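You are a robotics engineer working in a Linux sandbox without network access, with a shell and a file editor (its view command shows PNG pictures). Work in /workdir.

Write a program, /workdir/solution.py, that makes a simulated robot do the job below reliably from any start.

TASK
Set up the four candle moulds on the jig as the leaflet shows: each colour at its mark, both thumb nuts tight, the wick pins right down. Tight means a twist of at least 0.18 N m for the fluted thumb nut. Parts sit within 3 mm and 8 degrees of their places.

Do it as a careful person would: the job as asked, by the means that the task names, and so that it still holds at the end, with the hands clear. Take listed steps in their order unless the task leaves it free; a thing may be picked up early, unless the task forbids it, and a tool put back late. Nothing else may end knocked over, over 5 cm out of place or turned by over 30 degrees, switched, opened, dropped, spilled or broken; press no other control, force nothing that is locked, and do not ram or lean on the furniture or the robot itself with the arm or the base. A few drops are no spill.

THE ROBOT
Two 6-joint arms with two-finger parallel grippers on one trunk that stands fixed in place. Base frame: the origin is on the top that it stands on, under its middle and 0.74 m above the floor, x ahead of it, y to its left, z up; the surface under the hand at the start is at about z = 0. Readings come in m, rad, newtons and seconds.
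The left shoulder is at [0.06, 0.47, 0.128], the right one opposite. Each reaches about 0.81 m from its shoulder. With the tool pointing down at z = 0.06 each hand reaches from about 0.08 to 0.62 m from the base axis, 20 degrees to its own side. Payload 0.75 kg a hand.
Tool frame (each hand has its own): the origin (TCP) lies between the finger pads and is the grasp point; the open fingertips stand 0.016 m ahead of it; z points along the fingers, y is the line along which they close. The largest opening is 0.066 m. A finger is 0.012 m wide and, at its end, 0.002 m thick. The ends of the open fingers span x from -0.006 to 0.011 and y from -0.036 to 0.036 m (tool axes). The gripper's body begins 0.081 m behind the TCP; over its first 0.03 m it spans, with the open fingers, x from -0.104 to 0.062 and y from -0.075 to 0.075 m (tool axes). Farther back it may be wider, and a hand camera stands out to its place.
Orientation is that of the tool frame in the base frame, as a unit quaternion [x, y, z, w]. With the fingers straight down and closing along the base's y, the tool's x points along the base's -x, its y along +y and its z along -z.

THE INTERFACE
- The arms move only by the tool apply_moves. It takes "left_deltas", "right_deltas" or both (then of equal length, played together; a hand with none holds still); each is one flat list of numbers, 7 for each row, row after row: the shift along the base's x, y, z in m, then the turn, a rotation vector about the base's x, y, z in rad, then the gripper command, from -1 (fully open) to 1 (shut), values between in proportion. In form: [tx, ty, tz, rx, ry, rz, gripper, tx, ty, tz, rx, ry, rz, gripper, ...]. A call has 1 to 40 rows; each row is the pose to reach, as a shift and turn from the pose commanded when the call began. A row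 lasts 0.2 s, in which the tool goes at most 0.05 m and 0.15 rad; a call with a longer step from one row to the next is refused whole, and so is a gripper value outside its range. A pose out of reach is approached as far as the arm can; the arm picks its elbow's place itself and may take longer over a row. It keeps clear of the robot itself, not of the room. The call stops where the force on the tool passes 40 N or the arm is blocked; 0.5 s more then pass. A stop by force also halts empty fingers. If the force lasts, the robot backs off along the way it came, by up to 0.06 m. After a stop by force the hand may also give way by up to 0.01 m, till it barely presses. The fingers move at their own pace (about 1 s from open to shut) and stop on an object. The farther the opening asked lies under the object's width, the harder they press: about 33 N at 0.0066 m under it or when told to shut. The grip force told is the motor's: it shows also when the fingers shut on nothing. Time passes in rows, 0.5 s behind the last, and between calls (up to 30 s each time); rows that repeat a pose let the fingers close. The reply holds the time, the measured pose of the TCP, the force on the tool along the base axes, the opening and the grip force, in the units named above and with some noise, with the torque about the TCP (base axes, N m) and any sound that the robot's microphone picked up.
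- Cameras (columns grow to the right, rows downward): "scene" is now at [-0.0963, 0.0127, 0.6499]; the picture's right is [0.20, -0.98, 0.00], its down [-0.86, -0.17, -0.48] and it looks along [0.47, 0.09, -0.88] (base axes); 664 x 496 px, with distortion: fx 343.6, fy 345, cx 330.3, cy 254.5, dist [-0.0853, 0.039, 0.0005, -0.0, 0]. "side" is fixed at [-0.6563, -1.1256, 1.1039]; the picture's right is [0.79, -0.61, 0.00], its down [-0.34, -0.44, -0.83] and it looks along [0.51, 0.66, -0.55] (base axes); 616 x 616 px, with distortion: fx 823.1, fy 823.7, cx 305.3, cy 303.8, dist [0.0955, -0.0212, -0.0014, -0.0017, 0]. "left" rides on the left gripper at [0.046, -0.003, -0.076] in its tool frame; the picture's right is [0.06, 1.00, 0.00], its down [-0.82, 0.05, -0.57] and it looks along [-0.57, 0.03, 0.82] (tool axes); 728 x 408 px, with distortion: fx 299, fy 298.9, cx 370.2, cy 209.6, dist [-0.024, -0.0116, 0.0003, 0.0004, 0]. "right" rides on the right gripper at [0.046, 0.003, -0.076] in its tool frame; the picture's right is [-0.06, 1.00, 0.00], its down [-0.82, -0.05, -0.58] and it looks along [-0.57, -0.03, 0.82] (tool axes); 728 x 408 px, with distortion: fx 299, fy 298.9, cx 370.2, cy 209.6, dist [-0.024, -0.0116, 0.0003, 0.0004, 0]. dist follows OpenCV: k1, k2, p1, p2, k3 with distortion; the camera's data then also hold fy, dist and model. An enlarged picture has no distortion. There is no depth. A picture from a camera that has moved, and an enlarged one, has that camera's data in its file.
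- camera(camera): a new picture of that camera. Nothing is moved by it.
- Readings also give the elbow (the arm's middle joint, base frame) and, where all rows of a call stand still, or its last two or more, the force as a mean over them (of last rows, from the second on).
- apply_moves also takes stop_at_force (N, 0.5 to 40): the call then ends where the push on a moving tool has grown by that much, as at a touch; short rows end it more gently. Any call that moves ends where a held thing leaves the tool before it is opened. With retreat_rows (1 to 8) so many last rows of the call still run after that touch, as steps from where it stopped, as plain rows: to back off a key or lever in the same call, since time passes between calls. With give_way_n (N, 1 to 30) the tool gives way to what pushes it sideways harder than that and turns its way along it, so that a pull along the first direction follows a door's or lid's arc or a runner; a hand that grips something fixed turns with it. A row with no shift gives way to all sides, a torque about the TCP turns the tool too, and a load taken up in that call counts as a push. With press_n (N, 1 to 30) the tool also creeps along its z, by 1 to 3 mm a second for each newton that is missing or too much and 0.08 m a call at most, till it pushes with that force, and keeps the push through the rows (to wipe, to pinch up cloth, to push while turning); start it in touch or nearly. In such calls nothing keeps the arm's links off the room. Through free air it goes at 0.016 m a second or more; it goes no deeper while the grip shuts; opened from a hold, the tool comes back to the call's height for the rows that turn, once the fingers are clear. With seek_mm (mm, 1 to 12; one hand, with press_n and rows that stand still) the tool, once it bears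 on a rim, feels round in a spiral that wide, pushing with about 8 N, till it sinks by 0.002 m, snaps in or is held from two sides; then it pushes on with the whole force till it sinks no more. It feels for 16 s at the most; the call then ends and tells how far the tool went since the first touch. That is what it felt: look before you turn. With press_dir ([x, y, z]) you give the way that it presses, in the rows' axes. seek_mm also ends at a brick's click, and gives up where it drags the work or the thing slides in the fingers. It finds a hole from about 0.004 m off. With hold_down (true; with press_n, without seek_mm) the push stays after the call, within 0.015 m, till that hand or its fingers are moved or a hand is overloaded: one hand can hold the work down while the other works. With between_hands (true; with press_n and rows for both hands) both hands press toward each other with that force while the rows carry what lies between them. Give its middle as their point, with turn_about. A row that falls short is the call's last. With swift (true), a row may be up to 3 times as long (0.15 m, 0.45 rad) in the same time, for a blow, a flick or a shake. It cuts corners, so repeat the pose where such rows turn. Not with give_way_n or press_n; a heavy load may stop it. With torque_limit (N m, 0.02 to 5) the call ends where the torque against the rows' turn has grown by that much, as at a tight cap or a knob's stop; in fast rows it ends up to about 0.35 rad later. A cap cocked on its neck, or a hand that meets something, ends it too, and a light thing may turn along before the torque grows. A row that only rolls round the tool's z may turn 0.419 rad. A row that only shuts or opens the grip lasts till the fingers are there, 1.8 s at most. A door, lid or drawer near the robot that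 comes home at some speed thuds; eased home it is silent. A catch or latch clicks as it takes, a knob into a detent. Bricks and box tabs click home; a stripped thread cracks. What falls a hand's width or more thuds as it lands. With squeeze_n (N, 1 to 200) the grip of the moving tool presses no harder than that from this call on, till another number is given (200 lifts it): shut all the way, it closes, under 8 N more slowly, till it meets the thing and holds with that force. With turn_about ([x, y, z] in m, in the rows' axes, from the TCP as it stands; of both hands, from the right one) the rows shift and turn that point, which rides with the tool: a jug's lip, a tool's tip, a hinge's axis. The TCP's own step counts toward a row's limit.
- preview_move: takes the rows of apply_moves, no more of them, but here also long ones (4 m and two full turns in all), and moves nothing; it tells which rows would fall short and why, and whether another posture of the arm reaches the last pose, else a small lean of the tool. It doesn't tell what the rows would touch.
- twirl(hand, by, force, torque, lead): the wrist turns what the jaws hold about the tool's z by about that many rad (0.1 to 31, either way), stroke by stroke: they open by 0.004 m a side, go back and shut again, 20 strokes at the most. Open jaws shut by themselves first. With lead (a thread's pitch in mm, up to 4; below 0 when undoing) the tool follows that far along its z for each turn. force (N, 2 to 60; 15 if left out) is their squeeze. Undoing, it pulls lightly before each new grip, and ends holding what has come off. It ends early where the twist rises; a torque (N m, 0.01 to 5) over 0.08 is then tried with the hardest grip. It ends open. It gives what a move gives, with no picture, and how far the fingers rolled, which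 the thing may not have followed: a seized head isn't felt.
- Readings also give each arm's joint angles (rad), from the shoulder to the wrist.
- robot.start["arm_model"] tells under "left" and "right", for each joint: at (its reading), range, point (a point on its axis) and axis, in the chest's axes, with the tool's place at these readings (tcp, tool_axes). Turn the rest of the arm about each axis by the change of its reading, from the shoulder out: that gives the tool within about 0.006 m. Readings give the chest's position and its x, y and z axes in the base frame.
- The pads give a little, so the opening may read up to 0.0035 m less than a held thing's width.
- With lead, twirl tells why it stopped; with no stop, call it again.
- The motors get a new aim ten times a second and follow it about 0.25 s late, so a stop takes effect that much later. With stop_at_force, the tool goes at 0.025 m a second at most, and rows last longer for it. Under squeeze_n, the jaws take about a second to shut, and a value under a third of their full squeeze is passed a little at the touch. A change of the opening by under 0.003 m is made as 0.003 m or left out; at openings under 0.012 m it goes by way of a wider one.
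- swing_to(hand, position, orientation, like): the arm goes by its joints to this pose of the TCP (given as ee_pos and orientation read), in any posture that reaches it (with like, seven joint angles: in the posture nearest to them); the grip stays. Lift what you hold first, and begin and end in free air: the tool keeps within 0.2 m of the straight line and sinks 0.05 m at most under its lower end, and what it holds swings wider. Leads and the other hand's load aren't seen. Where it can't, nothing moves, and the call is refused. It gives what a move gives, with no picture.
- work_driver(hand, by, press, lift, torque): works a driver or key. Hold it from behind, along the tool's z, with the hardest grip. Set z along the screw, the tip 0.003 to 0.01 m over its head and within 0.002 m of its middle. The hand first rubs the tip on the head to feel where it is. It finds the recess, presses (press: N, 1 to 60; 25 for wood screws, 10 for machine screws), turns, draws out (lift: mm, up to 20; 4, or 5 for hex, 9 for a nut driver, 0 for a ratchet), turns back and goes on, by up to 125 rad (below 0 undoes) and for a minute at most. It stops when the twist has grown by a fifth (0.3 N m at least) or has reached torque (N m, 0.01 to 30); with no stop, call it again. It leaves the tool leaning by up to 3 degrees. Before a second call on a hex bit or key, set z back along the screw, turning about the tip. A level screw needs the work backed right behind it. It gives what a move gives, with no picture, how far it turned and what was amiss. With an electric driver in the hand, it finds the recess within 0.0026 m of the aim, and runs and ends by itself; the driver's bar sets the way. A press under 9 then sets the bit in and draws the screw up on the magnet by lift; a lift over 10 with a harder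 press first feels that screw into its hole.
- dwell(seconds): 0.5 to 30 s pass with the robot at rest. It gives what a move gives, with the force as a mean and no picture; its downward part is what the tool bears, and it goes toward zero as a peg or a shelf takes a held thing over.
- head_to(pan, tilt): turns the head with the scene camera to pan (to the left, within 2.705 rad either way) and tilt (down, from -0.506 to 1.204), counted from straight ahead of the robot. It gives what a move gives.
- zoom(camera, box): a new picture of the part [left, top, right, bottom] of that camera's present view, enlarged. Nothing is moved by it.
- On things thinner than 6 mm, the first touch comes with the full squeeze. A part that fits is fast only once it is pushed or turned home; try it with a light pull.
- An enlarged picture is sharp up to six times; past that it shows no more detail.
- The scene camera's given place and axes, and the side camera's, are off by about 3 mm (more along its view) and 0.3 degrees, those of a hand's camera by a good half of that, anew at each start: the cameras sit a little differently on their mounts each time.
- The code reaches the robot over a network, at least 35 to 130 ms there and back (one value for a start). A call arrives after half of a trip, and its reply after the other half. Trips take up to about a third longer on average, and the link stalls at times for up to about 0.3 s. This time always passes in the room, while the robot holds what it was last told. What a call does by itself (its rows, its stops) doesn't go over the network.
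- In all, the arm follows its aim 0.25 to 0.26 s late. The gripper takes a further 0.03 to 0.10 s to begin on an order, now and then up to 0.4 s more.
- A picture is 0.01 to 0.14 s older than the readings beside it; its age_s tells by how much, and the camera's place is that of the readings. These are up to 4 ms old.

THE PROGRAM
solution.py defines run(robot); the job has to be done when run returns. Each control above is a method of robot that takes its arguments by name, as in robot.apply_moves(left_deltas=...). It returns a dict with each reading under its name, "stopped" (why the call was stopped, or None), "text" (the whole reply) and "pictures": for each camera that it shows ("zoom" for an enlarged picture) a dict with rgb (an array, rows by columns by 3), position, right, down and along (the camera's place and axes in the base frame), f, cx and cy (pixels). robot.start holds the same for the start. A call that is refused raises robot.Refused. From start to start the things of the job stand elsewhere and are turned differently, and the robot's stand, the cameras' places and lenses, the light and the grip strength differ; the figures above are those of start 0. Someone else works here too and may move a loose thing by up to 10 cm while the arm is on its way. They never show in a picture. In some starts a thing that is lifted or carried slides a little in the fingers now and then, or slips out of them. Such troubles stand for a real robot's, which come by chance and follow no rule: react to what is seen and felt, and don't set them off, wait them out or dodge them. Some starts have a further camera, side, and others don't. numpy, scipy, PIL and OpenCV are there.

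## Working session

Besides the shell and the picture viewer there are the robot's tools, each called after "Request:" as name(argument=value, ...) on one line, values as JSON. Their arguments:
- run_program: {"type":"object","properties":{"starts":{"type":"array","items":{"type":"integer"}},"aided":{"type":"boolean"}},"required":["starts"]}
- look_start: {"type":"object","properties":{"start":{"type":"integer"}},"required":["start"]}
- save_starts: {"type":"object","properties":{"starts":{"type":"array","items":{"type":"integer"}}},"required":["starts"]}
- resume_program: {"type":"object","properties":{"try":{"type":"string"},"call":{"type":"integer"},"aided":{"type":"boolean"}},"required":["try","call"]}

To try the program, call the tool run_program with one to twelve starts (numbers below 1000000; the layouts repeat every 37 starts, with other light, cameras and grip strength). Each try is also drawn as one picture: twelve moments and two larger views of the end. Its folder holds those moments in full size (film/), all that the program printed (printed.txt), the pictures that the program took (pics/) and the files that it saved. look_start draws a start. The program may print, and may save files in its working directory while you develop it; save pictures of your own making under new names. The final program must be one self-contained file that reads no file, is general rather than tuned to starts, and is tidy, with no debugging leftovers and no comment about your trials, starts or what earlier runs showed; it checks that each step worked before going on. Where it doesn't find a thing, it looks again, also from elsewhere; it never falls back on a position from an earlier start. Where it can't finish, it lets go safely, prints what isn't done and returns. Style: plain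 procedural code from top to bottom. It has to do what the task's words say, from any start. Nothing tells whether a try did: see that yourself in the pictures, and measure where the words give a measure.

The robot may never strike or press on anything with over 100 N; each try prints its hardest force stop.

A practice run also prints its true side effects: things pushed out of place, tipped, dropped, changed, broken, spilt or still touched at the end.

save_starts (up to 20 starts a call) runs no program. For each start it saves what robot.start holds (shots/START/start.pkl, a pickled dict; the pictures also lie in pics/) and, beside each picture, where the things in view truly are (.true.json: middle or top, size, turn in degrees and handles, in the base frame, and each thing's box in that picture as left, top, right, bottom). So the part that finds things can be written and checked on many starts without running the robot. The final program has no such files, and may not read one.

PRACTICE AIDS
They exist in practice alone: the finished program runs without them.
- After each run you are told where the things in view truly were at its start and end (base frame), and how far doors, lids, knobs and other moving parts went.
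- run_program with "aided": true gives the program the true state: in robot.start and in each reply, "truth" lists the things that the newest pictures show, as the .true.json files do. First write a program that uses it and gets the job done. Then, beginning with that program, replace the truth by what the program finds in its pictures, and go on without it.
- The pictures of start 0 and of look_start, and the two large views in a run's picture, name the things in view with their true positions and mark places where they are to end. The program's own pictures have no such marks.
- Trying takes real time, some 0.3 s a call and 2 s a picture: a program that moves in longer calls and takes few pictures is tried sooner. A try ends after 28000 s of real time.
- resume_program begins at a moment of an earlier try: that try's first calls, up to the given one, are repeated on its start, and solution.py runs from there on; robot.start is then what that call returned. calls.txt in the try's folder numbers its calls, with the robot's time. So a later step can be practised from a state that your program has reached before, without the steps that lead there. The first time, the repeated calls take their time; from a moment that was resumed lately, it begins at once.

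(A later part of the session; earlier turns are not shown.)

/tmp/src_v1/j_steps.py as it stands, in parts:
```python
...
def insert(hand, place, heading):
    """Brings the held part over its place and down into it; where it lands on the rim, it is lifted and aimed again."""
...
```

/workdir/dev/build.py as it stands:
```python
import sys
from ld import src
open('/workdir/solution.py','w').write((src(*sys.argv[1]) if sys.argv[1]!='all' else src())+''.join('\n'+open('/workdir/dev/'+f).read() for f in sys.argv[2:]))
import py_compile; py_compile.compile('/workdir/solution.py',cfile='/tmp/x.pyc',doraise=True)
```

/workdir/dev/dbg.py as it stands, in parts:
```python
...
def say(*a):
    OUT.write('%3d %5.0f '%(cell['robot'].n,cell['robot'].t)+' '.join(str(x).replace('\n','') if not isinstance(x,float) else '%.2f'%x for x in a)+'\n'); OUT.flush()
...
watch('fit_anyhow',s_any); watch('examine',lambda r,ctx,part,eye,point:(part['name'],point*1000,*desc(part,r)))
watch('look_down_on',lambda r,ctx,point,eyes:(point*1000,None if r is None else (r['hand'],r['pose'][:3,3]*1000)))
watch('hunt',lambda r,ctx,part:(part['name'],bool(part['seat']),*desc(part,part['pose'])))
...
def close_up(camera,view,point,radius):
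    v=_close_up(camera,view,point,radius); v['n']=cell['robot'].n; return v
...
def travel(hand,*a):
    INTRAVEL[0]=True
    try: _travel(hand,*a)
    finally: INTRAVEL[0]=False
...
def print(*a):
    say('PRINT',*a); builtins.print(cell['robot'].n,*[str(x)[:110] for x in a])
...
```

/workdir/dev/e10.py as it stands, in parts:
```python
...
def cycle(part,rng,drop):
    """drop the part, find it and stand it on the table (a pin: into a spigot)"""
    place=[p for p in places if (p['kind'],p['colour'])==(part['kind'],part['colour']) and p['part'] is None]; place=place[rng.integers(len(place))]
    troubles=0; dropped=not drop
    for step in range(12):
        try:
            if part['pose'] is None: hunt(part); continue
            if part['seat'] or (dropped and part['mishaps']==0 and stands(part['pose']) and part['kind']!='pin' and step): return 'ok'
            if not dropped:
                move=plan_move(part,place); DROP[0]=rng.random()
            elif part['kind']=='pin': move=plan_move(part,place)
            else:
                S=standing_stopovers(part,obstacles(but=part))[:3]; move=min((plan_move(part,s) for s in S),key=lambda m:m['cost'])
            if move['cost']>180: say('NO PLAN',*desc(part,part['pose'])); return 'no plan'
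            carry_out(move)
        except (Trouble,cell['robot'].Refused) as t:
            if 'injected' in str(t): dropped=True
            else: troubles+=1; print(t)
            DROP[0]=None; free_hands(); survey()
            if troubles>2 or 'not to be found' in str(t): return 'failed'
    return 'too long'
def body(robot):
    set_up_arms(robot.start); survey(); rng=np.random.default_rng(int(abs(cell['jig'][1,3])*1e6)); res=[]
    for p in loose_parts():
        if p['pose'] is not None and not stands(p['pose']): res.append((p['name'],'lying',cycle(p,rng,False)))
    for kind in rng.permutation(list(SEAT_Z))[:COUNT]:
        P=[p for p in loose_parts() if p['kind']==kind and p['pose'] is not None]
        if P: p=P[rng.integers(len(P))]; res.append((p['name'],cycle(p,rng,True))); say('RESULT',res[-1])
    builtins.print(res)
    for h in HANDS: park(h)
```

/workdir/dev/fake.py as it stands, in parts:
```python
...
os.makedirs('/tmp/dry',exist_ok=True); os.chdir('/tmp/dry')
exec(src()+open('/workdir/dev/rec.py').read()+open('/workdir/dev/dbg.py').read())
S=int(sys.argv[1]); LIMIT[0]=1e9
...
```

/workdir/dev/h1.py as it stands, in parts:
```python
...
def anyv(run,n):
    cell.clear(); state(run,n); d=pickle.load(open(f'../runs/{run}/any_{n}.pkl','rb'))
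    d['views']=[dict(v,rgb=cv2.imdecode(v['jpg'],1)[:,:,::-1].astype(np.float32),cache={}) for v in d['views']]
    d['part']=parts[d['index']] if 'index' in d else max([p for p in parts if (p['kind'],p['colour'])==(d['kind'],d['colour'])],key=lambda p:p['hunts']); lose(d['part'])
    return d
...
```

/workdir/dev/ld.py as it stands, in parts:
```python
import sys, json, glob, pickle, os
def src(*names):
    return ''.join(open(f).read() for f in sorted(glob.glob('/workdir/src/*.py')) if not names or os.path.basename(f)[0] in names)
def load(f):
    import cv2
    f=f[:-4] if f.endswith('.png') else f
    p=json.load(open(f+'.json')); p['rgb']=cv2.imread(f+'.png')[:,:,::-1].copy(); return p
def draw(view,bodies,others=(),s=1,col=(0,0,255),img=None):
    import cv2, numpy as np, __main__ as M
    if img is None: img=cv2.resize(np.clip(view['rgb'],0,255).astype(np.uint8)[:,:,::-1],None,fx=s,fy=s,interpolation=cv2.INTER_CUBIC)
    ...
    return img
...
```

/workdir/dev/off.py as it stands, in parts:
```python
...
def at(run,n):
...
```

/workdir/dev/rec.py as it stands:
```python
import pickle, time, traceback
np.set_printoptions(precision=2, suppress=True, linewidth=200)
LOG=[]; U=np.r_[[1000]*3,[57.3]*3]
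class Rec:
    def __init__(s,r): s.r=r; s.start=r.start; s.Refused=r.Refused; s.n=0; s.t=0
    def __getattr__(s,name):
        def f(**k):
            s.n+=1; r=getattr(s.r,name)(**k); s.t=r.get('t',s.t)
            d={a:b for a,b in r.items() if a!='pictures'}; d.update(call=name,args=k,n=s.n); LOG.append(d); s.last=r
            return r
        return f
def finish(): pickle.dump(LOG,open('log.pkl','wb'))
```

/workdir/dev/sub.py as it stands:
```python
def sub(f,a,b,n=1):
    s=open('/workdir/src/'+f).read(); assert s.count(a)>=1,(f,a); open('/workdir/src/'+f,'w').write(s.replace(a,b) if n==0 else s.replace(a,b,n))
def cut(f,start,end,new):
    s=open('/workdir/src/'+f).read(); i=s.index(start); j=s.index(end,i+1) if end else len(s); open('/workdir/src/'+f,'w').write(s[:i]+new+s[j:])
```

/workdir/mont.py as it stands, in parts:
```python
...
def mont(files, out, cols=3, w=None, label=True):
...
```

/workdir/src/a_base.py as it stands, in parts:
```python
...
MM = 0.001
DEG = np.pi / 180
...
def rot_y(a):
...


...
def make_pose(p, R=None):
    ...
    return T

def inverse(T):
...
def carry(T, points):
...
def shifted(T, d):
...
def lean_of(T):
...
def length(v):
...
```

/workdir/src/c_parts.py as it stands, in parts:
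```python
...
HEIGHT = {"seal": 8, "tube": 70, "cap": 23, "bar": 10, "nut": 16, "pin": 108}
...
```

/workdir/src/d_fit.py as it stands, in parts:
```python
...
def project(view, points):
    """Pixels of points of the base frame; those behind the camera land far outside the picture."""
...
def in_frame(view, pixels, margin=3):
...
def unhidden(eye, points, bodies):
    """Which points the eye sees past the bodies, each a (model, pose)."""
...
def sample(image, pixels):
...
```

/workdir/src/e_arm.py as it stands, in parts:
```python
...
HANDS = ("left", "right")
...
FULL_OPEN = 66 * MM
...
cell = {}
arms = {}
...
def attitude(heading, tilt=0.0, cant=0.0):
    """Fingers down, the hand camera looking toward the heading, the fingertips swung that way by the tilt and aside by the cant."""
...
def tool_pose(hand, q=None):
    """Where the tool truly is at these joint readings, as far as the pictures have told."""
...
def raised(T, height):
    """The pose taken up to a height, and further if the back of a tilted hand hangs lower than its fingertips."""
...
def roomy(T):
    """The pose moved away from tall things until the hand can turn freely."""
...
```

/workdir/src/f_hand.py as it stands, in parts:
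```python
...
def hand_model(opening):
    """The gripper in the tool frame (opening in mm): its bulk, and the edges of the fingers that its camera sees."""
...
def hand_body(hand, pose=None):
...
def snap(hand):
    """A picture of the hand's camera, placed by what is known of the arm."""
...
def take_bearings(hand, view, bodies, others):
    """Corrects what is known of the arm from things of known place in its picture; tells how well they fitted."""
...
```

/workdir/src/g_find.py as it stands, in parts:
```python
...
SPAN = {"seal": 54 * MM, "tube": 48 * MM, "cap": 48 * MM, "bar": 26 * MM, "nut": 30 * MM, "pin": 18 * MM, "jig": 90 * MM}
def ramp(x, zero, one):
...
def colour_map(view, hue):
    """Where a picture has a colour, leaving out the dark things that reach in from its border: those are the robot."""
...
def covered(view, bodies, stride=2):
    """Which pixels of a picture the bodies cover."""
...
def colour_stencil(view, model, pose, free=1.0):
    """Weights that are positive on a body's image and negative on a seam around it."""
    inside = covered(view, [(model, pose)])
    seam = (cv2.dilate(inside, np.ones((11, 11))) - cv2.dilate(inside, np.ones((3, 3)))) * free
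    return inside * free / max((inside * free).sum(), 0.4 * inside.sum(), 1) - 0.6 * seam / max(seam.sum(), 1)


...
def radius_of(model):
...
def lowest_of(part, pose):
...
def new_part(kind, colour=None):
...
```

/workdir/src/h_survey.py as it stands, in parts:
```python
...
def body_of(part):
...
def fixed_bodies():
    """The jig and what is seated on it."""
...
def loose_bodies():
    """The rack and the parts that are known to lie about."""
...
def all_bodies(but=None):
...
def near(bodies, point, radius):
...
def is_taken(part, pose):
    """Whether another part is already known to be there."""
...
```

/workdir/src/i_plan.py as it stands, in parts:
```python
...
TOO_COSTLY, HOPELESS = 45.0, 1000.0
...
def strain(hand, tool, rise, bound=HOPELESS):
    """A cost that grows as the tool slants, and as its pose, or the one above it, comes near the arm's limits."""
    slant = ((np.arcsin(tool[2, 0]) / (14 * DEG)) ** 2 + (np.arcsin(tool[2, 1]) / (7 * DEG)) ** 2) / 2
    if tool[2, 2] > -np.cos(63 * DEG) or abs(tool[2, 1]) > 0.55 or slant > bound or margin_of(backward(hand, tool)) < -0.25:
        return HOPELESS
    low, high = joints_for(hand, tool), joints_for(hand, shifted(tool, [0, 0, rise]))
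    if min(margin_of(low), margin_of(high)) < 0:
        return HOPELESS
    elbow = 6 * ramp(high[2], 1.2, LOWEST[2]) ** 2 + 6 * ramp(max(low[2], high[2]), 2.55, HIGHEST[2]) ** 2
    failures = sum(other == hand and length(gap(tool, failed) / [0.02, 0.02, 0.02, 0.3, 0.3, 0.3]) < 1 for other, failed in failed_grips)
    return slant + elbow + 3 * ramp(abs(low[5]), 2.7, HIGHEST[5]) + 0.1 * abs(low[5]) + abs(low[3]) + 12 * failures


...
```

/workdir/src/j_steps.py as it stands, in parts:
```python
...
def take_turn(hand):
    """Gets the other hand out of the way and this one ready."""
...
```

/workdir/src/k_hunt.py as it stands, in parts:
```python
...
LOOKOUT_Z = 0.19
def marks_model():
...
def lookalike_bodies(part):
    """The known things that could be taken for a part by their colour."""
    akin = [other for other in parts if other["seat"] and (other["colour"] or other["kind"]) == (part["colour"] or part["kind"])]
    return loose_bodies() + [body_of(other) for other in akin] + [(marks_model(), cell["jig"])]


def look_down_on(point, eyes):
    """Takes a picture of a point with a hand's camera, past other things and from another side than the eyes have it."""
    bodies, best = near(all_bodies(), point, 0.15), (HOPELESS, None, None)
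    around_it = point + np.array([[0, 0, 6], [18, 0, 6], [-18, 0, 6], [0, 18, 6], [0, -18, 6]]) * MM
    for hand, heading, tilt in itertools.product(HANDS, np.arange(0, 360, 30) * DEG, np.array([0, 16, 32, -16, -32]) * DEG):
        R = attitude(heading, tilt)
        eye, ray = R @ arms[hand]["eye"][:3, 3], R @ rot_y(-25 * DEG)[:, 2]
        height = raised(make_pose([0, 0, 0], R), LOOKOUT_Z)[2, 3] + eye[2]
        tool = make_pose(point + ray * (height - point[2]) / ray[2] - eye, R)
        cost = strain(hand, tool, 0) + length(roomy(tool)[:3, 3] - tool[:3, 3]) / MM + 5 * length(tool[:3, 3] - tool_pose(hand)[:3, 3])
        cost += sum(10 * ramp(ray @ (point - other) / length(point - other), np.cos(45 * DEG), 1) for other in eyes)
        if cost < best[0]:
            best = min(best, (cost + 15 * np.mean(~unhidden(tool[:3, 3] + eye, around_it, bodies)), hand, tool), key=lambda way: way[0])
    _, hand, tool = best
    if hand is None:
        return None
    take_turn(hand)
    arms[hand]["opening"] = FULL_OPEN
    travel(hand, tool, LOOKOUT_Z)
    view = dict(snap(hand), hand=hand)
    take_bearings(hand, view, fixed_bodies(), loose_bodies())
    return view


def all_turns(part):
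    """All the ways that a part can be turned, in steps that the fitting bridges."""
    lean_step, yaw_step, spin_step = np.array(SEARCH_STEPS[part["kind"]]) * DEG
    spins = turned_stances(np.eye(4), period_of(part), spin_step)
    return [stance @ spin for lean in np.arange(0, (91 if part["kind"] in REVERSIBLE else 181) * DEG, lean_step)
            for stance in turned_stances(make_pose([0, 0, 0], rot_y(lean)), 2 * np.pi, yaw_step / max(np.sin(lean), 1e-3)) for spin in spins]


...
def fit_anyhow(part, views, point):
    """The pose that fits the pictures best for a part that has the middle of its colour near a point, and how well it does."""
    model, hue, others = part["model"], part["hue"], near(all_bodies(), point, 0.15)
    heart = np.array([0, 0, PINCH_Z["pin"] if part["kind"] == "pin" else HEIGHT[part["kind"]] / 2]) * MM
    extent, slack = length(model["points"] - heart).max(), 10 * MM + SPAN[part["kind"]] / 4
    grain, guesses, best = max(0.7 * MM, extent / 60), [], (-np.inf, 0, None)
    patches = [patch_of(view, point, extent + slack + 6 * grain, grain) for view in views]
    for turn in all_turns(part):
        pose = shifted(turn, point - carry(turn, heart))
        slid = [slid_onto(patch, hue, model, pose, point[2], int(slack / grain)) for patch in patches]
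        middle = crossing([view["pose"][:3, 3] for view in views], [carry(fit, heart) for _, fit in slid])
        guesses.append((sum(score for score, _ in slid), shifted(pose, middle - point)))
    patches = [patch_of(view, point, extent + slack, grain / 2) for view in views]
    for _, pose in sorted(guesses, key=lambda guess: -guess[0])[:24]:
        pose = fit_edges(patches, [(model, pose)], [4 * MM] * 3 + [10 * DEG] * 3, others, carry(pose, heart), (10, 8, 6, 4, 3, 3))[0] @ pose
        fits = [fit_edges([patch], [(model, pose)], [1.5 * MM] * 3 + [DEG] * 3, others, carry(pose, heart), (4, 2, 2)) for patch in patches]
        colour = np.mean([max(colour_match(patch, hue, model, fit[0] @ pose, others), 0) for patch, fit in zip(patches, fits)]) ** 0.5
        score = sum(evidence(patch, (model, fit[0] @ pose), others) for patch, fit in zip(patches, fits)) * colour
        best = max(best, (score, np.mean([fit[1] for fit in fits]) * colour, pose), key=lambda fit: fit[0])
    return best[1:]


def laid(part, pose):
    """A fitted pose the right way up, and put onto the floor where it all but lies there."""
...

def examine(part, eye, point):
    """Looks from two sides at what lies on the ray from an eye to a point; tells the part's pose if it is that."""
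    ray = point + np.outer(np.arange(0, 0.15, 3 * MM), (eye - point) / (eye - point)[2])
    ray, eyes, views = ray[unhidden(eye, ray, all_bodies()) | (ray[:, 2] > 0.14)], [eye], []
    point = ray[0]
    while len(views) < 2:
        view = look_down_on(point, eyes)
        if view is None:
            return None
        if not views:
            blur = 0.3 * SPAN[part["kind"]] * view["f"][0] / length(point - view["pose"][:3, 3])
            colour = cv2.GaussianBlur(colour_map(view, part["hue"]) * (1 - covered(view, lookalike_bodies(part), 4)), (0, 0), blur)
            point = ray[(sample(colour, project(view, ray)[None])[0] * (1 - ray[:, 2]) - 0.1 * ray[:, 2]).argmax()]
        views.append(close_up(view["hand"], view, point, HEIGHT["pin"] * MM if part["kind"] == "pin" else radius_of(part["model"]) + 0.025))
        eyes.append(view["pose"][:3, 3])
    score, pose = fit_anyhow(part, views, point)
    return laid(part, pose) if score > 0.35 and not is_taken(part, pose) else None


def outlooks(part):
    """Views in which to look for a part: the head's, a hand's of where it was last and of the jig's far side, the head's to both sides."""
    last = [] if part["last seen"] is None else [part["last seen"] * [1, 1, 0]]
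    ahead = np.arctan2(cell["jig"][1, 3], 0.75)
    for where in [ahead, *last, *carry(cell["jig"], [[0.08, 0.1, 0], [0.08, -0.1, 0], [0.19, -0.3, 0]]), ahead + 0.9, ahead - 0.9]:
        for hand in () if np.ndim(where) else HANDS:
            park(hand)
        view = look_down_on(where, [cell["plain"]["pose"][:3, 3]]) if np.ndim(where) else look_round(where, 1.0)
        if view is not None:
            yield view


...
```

View /workdir/pics/a.png

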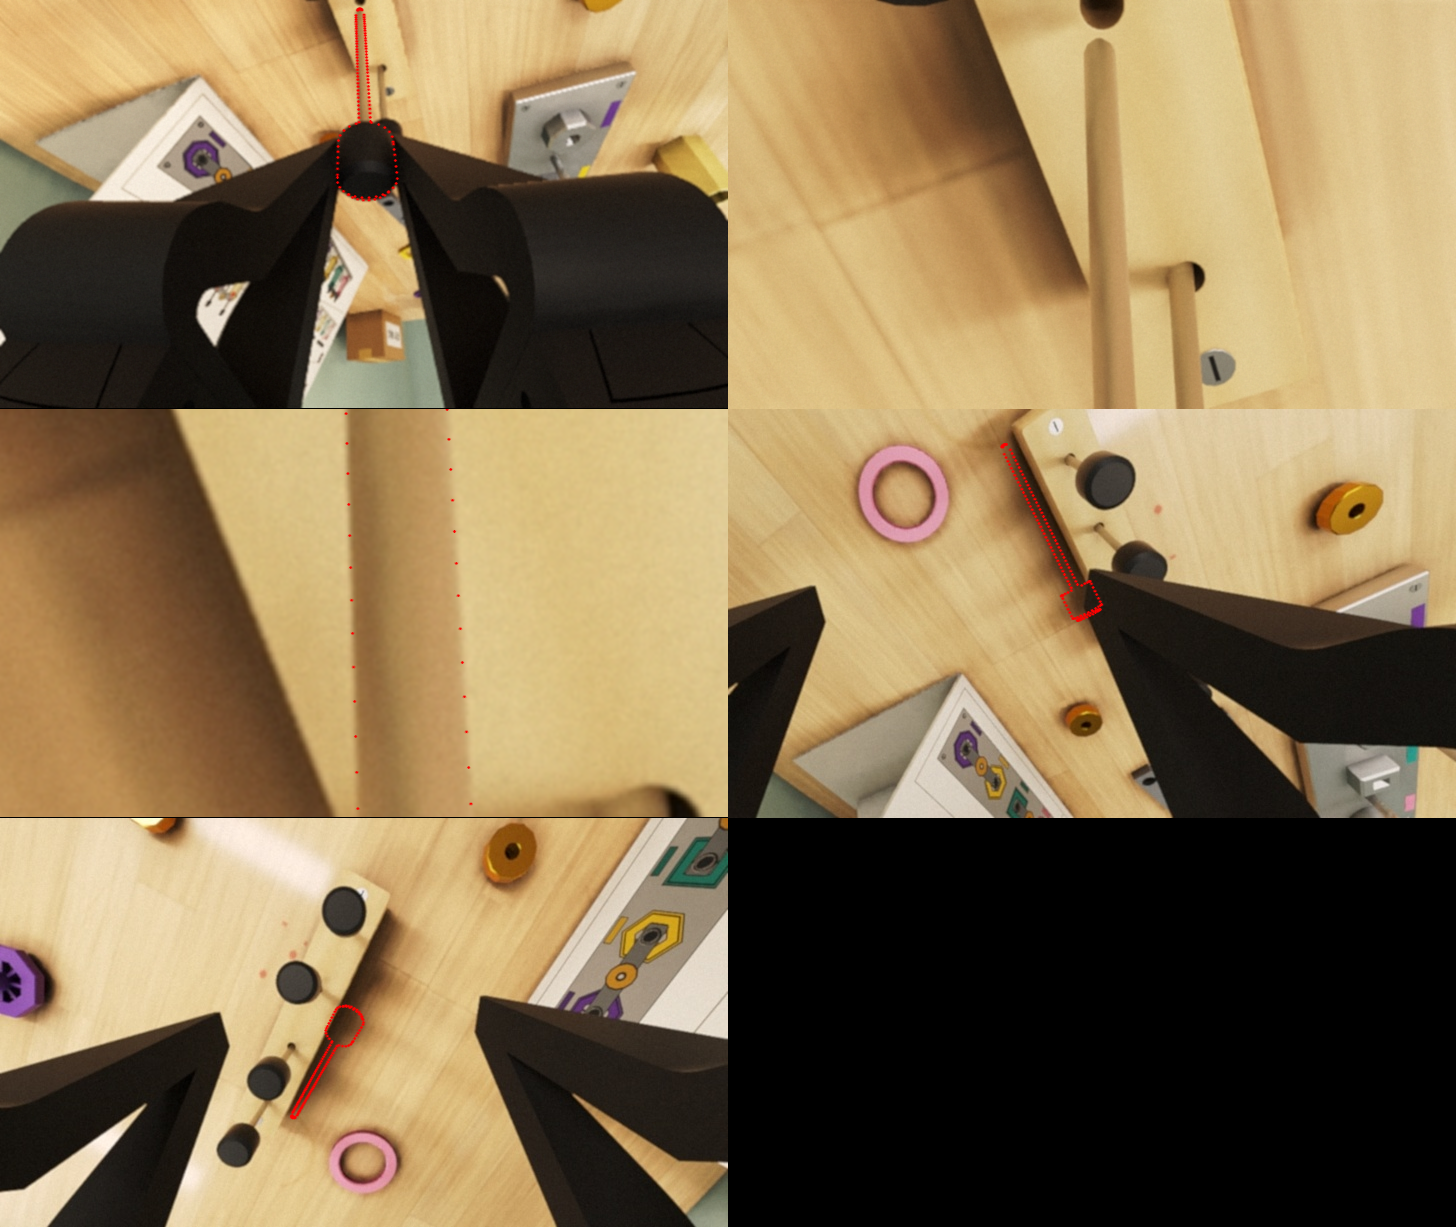

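```bash
cd /workdir/dev; cat > /tmp/ed4.py <<'E'
import sys; sys.path.insert(0,'/workdir/dev')
from sub import *
sub('i_plan.py','''    slant = ((np.arcsin(tool[2, 0]) / (14 * DEG)) ** 2 + (np.arcsin(tool[2, 1]) / (7 * DEG)) ** 2) / 2
''','''    slant = np.square(np.arcsin(np.clip(tool[2, :2], -1, 1)) / [14 * DEG, 7 * DEG]).sum() / 2
''')
sub('g_find.py','''    """Weights that are positive on a body's image and negative on a seam around it."""
    inside = covered(view, [(model, pose)])
''','''    """Weights that are positive on a body's image and negative on a seam around it; of a pin, only the head is black."""
    inside = covered(view, [(dict(model, solids=model["solids"][:1]) if model["black"] else model, pose)])
''')
f='k_hunt.py'
sub(f,'''    akin = [other for other in parts if other["seat"] and (other["colour"] or other["kind"]) == (part["colour"] or part["kind"])]
    return loose_bodies() + [body_of(other) for other in akin] + [(marks_model(), cell["jig"])]
''','''    akin = [other for other in parts if not other["seat"] or (other["colour"] or other["kind"]) == (part["colour"] or part["kind"])]
    return [body_of(other) for other in akin if other["pose"] is not None] + [(marks_model(), cell["jig"])]
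''')
cut(f,'def look_down_on','def all_turns','''def look_down_on(point, eyes, also=()):
    """Takes a picture of a point with a hand's camera, past other things and from another side than the eyes have it."""
    bodies, best = near(all_bodies(), point, 0.15), (HOPELESS, None, None)
    sights = np.array([*point + np.array([[0, 0, 6], [18, 0, 6], [-18, 0, 6], [0, 18, 6], [0, -18, 6]]) * MM, *also])
    for hand, heading, tilt in itertools.product(HANDS, np.arange(0, 360, 30) * DEG, np.array([0, 16, 32, -16, -32]) * DEG):
        R = attitude(heading, tilt)
        eye, ray = R @ arms[hand]["eye"][:3, 3], R @ rot_y(-22 * DEG)[:, 2]
        height = raised(make_pose([0, 0, 0], R), LOOKOUT_Z)[2, 3] + eye[2]
        tool = make_pose(point + ray * (height - point[2]) / ray[2] - eye, R)
        cost = strain(hand, tool, 0) + length(roomy(tool)[:3, 3] - tool[:3, 3]) / MM + 5 * length(tool[:3, 3] - tool_pose(hand)[:3, 3])
        cost += sum(10 * ramp(ray @ (point - other) / length(point - other), np.cos(45 * DEG), 1) for other in eyes)
        if cost < best[0]:
            local = carry(inverse(tool @ arms[hand]["eye"]), sights)
            seen = unhidden(tool[:3, 3] + eye, sights, bodies + [(hand_model(66), tool)]) & (local[:, 1] > -0.6 * local[:, 2])
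            best = min(best, (cost + 15 * np.mean(~seen), hand, tool), key=lambda way: way[0])
    _, hand, tool = best
    if hand is None:
        return None
    take_turn(hand)
    arms[hand]["opening"] = FULL_OPEN
    travel(hand, tool, LOOKOUT_Z)
    view = dict(snap(hand), hand=hand)
    take_bearings(hand, view, fixed_bodies(), loose_bodies())
    return view


def without_fingers(view, hand):
    """A picture of a hand's camera with the fingers painted over in the table's colour."""
    fingers = cv2.GaussianBlur(cv2.dilate(covered(view, [hand_body(hand)], 4), np.ones((11, 11))), (0, 0), 3)[..., None]
    return dict(view, rgb=np.float32(view["rgb"] * (1 - fingers) + fingers * (np.exp(view["wood"]) - 12)), cache={})


''')
sub(f,'grain, guesses, best = max(0.7 * MM, extent / 60), [], (-np.inf, 0, None)','grain, guesses, best = np.clip(extent / 60, 0.7 * MM, 1.1 * MM), [], (-np.inf, 0, None)')
sub(f,'''        guesses.append((sum(score for score, _ in slid), shifted(pose, middle - point)))
''','''        pose = shifted(pose, middle - point)
        guesses.append((sum(score for score, _ in slid) - ramp(lowest_of(part, pose), -8 * MM, -20 * MM), pose))
''')
sub(f,'''        best = max(best, (score, np.mean([fit[1] for fit in fits]) * colour, pose), key=lambda fit: fit[0])
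''','''        if lowest_of(part, pose) > -5 * MM:
            best = max(best, (score, np.mean([fit[1] for fit in fits]) * colour, pose), key=lambda fit: fit[0])
''')
cut(f,'def examine','def outlooks','''def examine(part, eye, point):
    """Finds where on the ray from an eye to a point a part's colour is, and looks there from two sides; tells the pose if it is the part."""
    ray = point + np.outer(np.arange(0, 0.15, 3 * MM), (eye - point) / (eye - point)[2])
    ray = ray[unhidden(eye, ray, all_bodies()) | (ray[:, 2] > 0.14)]
    point, strength, views = ray[0], -0.1 * ray[:, 2], []
    radius = HEIGHT["pin"] * MM if part["kind"] == "pin" else radius_of(part["model"]) + 0.025
    for attempt in range(4):
        view = look_down_on(point, [eye] + [view["pose"][:3, 3] for view in views], () if attempt else ray[::5])
        if view is None:
            break
        blur = 0.3 * SPAN[part["kind"]] * view["f"][0] / length(point - view["pose"][:3, 3])
        colour = cv2.GaussianBlur(colour_map(view, part["hue"]) * (1 - covered(view, lookalike_bodies(part), 4)), (0, 0), blur)
        strength = strength + sample(colour, project(view, ray)[None])[0] * in_frame(view, project(view, ray)) * (1 - ray[:, 2])
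        aim, point = point, ray[strength.argmax()]
        if length(point - aim) > 0.025:
            views = []
            continue
        views.append(without_fingers(close_up(view["hand"], view, point, radius), view["hand"]))
        if len(views) == 2:
            score, pose = fit_anyhow(part, views, point)
            return laid(part, pose) if score > 0.45 and not is_taken(part, pose) else None
    return None


''')
s=open('/workdir/dev/dbg.py').read()
s=s.replace("lambda r,ctx,point,eyes:","lambda r,ctx,point,eyes,*a:")
open('/workdir/dev/dbg.py','w').write(s)
E
python3 /tmp/ed4.py; cat > t1.py <<'E'
exec(open("h1.py").read())
run='017_start13'
d=anyv(run,94); t=time.time(); r=fit_anyhow(d['part'],d['views'],d['point']); print(r[0],time.time()-t)
d=anyv('017_start4',102); 
for v in d['views']: v['hand']='right'
P=np.array([.426,-.186,.104])
t=time.time(); r=fit_anyhow(d['part'],d['views'],P); print(r[0],time.time()-t,r[1][:3,3],lean_of(r[1])/DEG)
at('017_start4',102); w=without_fingers(d['views'][1],'right')
mont([draw(x,[(d['part']['model'],r[1])]) for x in d['views']+[w]],'../pics/a.png',2)
for k,c in (('seal','teal'),('tube','teal'),('cap','teal'),('bar',None),('nut',None),('pin',None)): print(k,len(all_turns(new_part(k,c))))
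E
python3 t1.py
```

```text
0.8676891319978564 10.71469235420227
0.17298967314202982 16.88941264152527 [ 0.44 -0.27  0.05] 55.39295840612407
seal 474
tube 620
cap 560
bar 814
nut 140
pin 550
```

```bash
cd /workdir/dev; sed -i 's/^COUNT=1/COUNT=5/' e10.py; python3 - <<'E'
s=open('e10.py').read()
s=s.replace("        if P: p=","        if P and robot.t<720: p=")
s=s.replace("else: troubles+=1; print(t)","else: troubles+=1; say(t)")
s=s.replace("if troubles>2 or","if troubles>1 or")
open('e10.py','w').write(s)
E
python3 build.py all rec.py dbg.py e10.py; rm -rf /tmp/src_018; cp -r ../src /tmp/src_018
```

```text
(no output)
```

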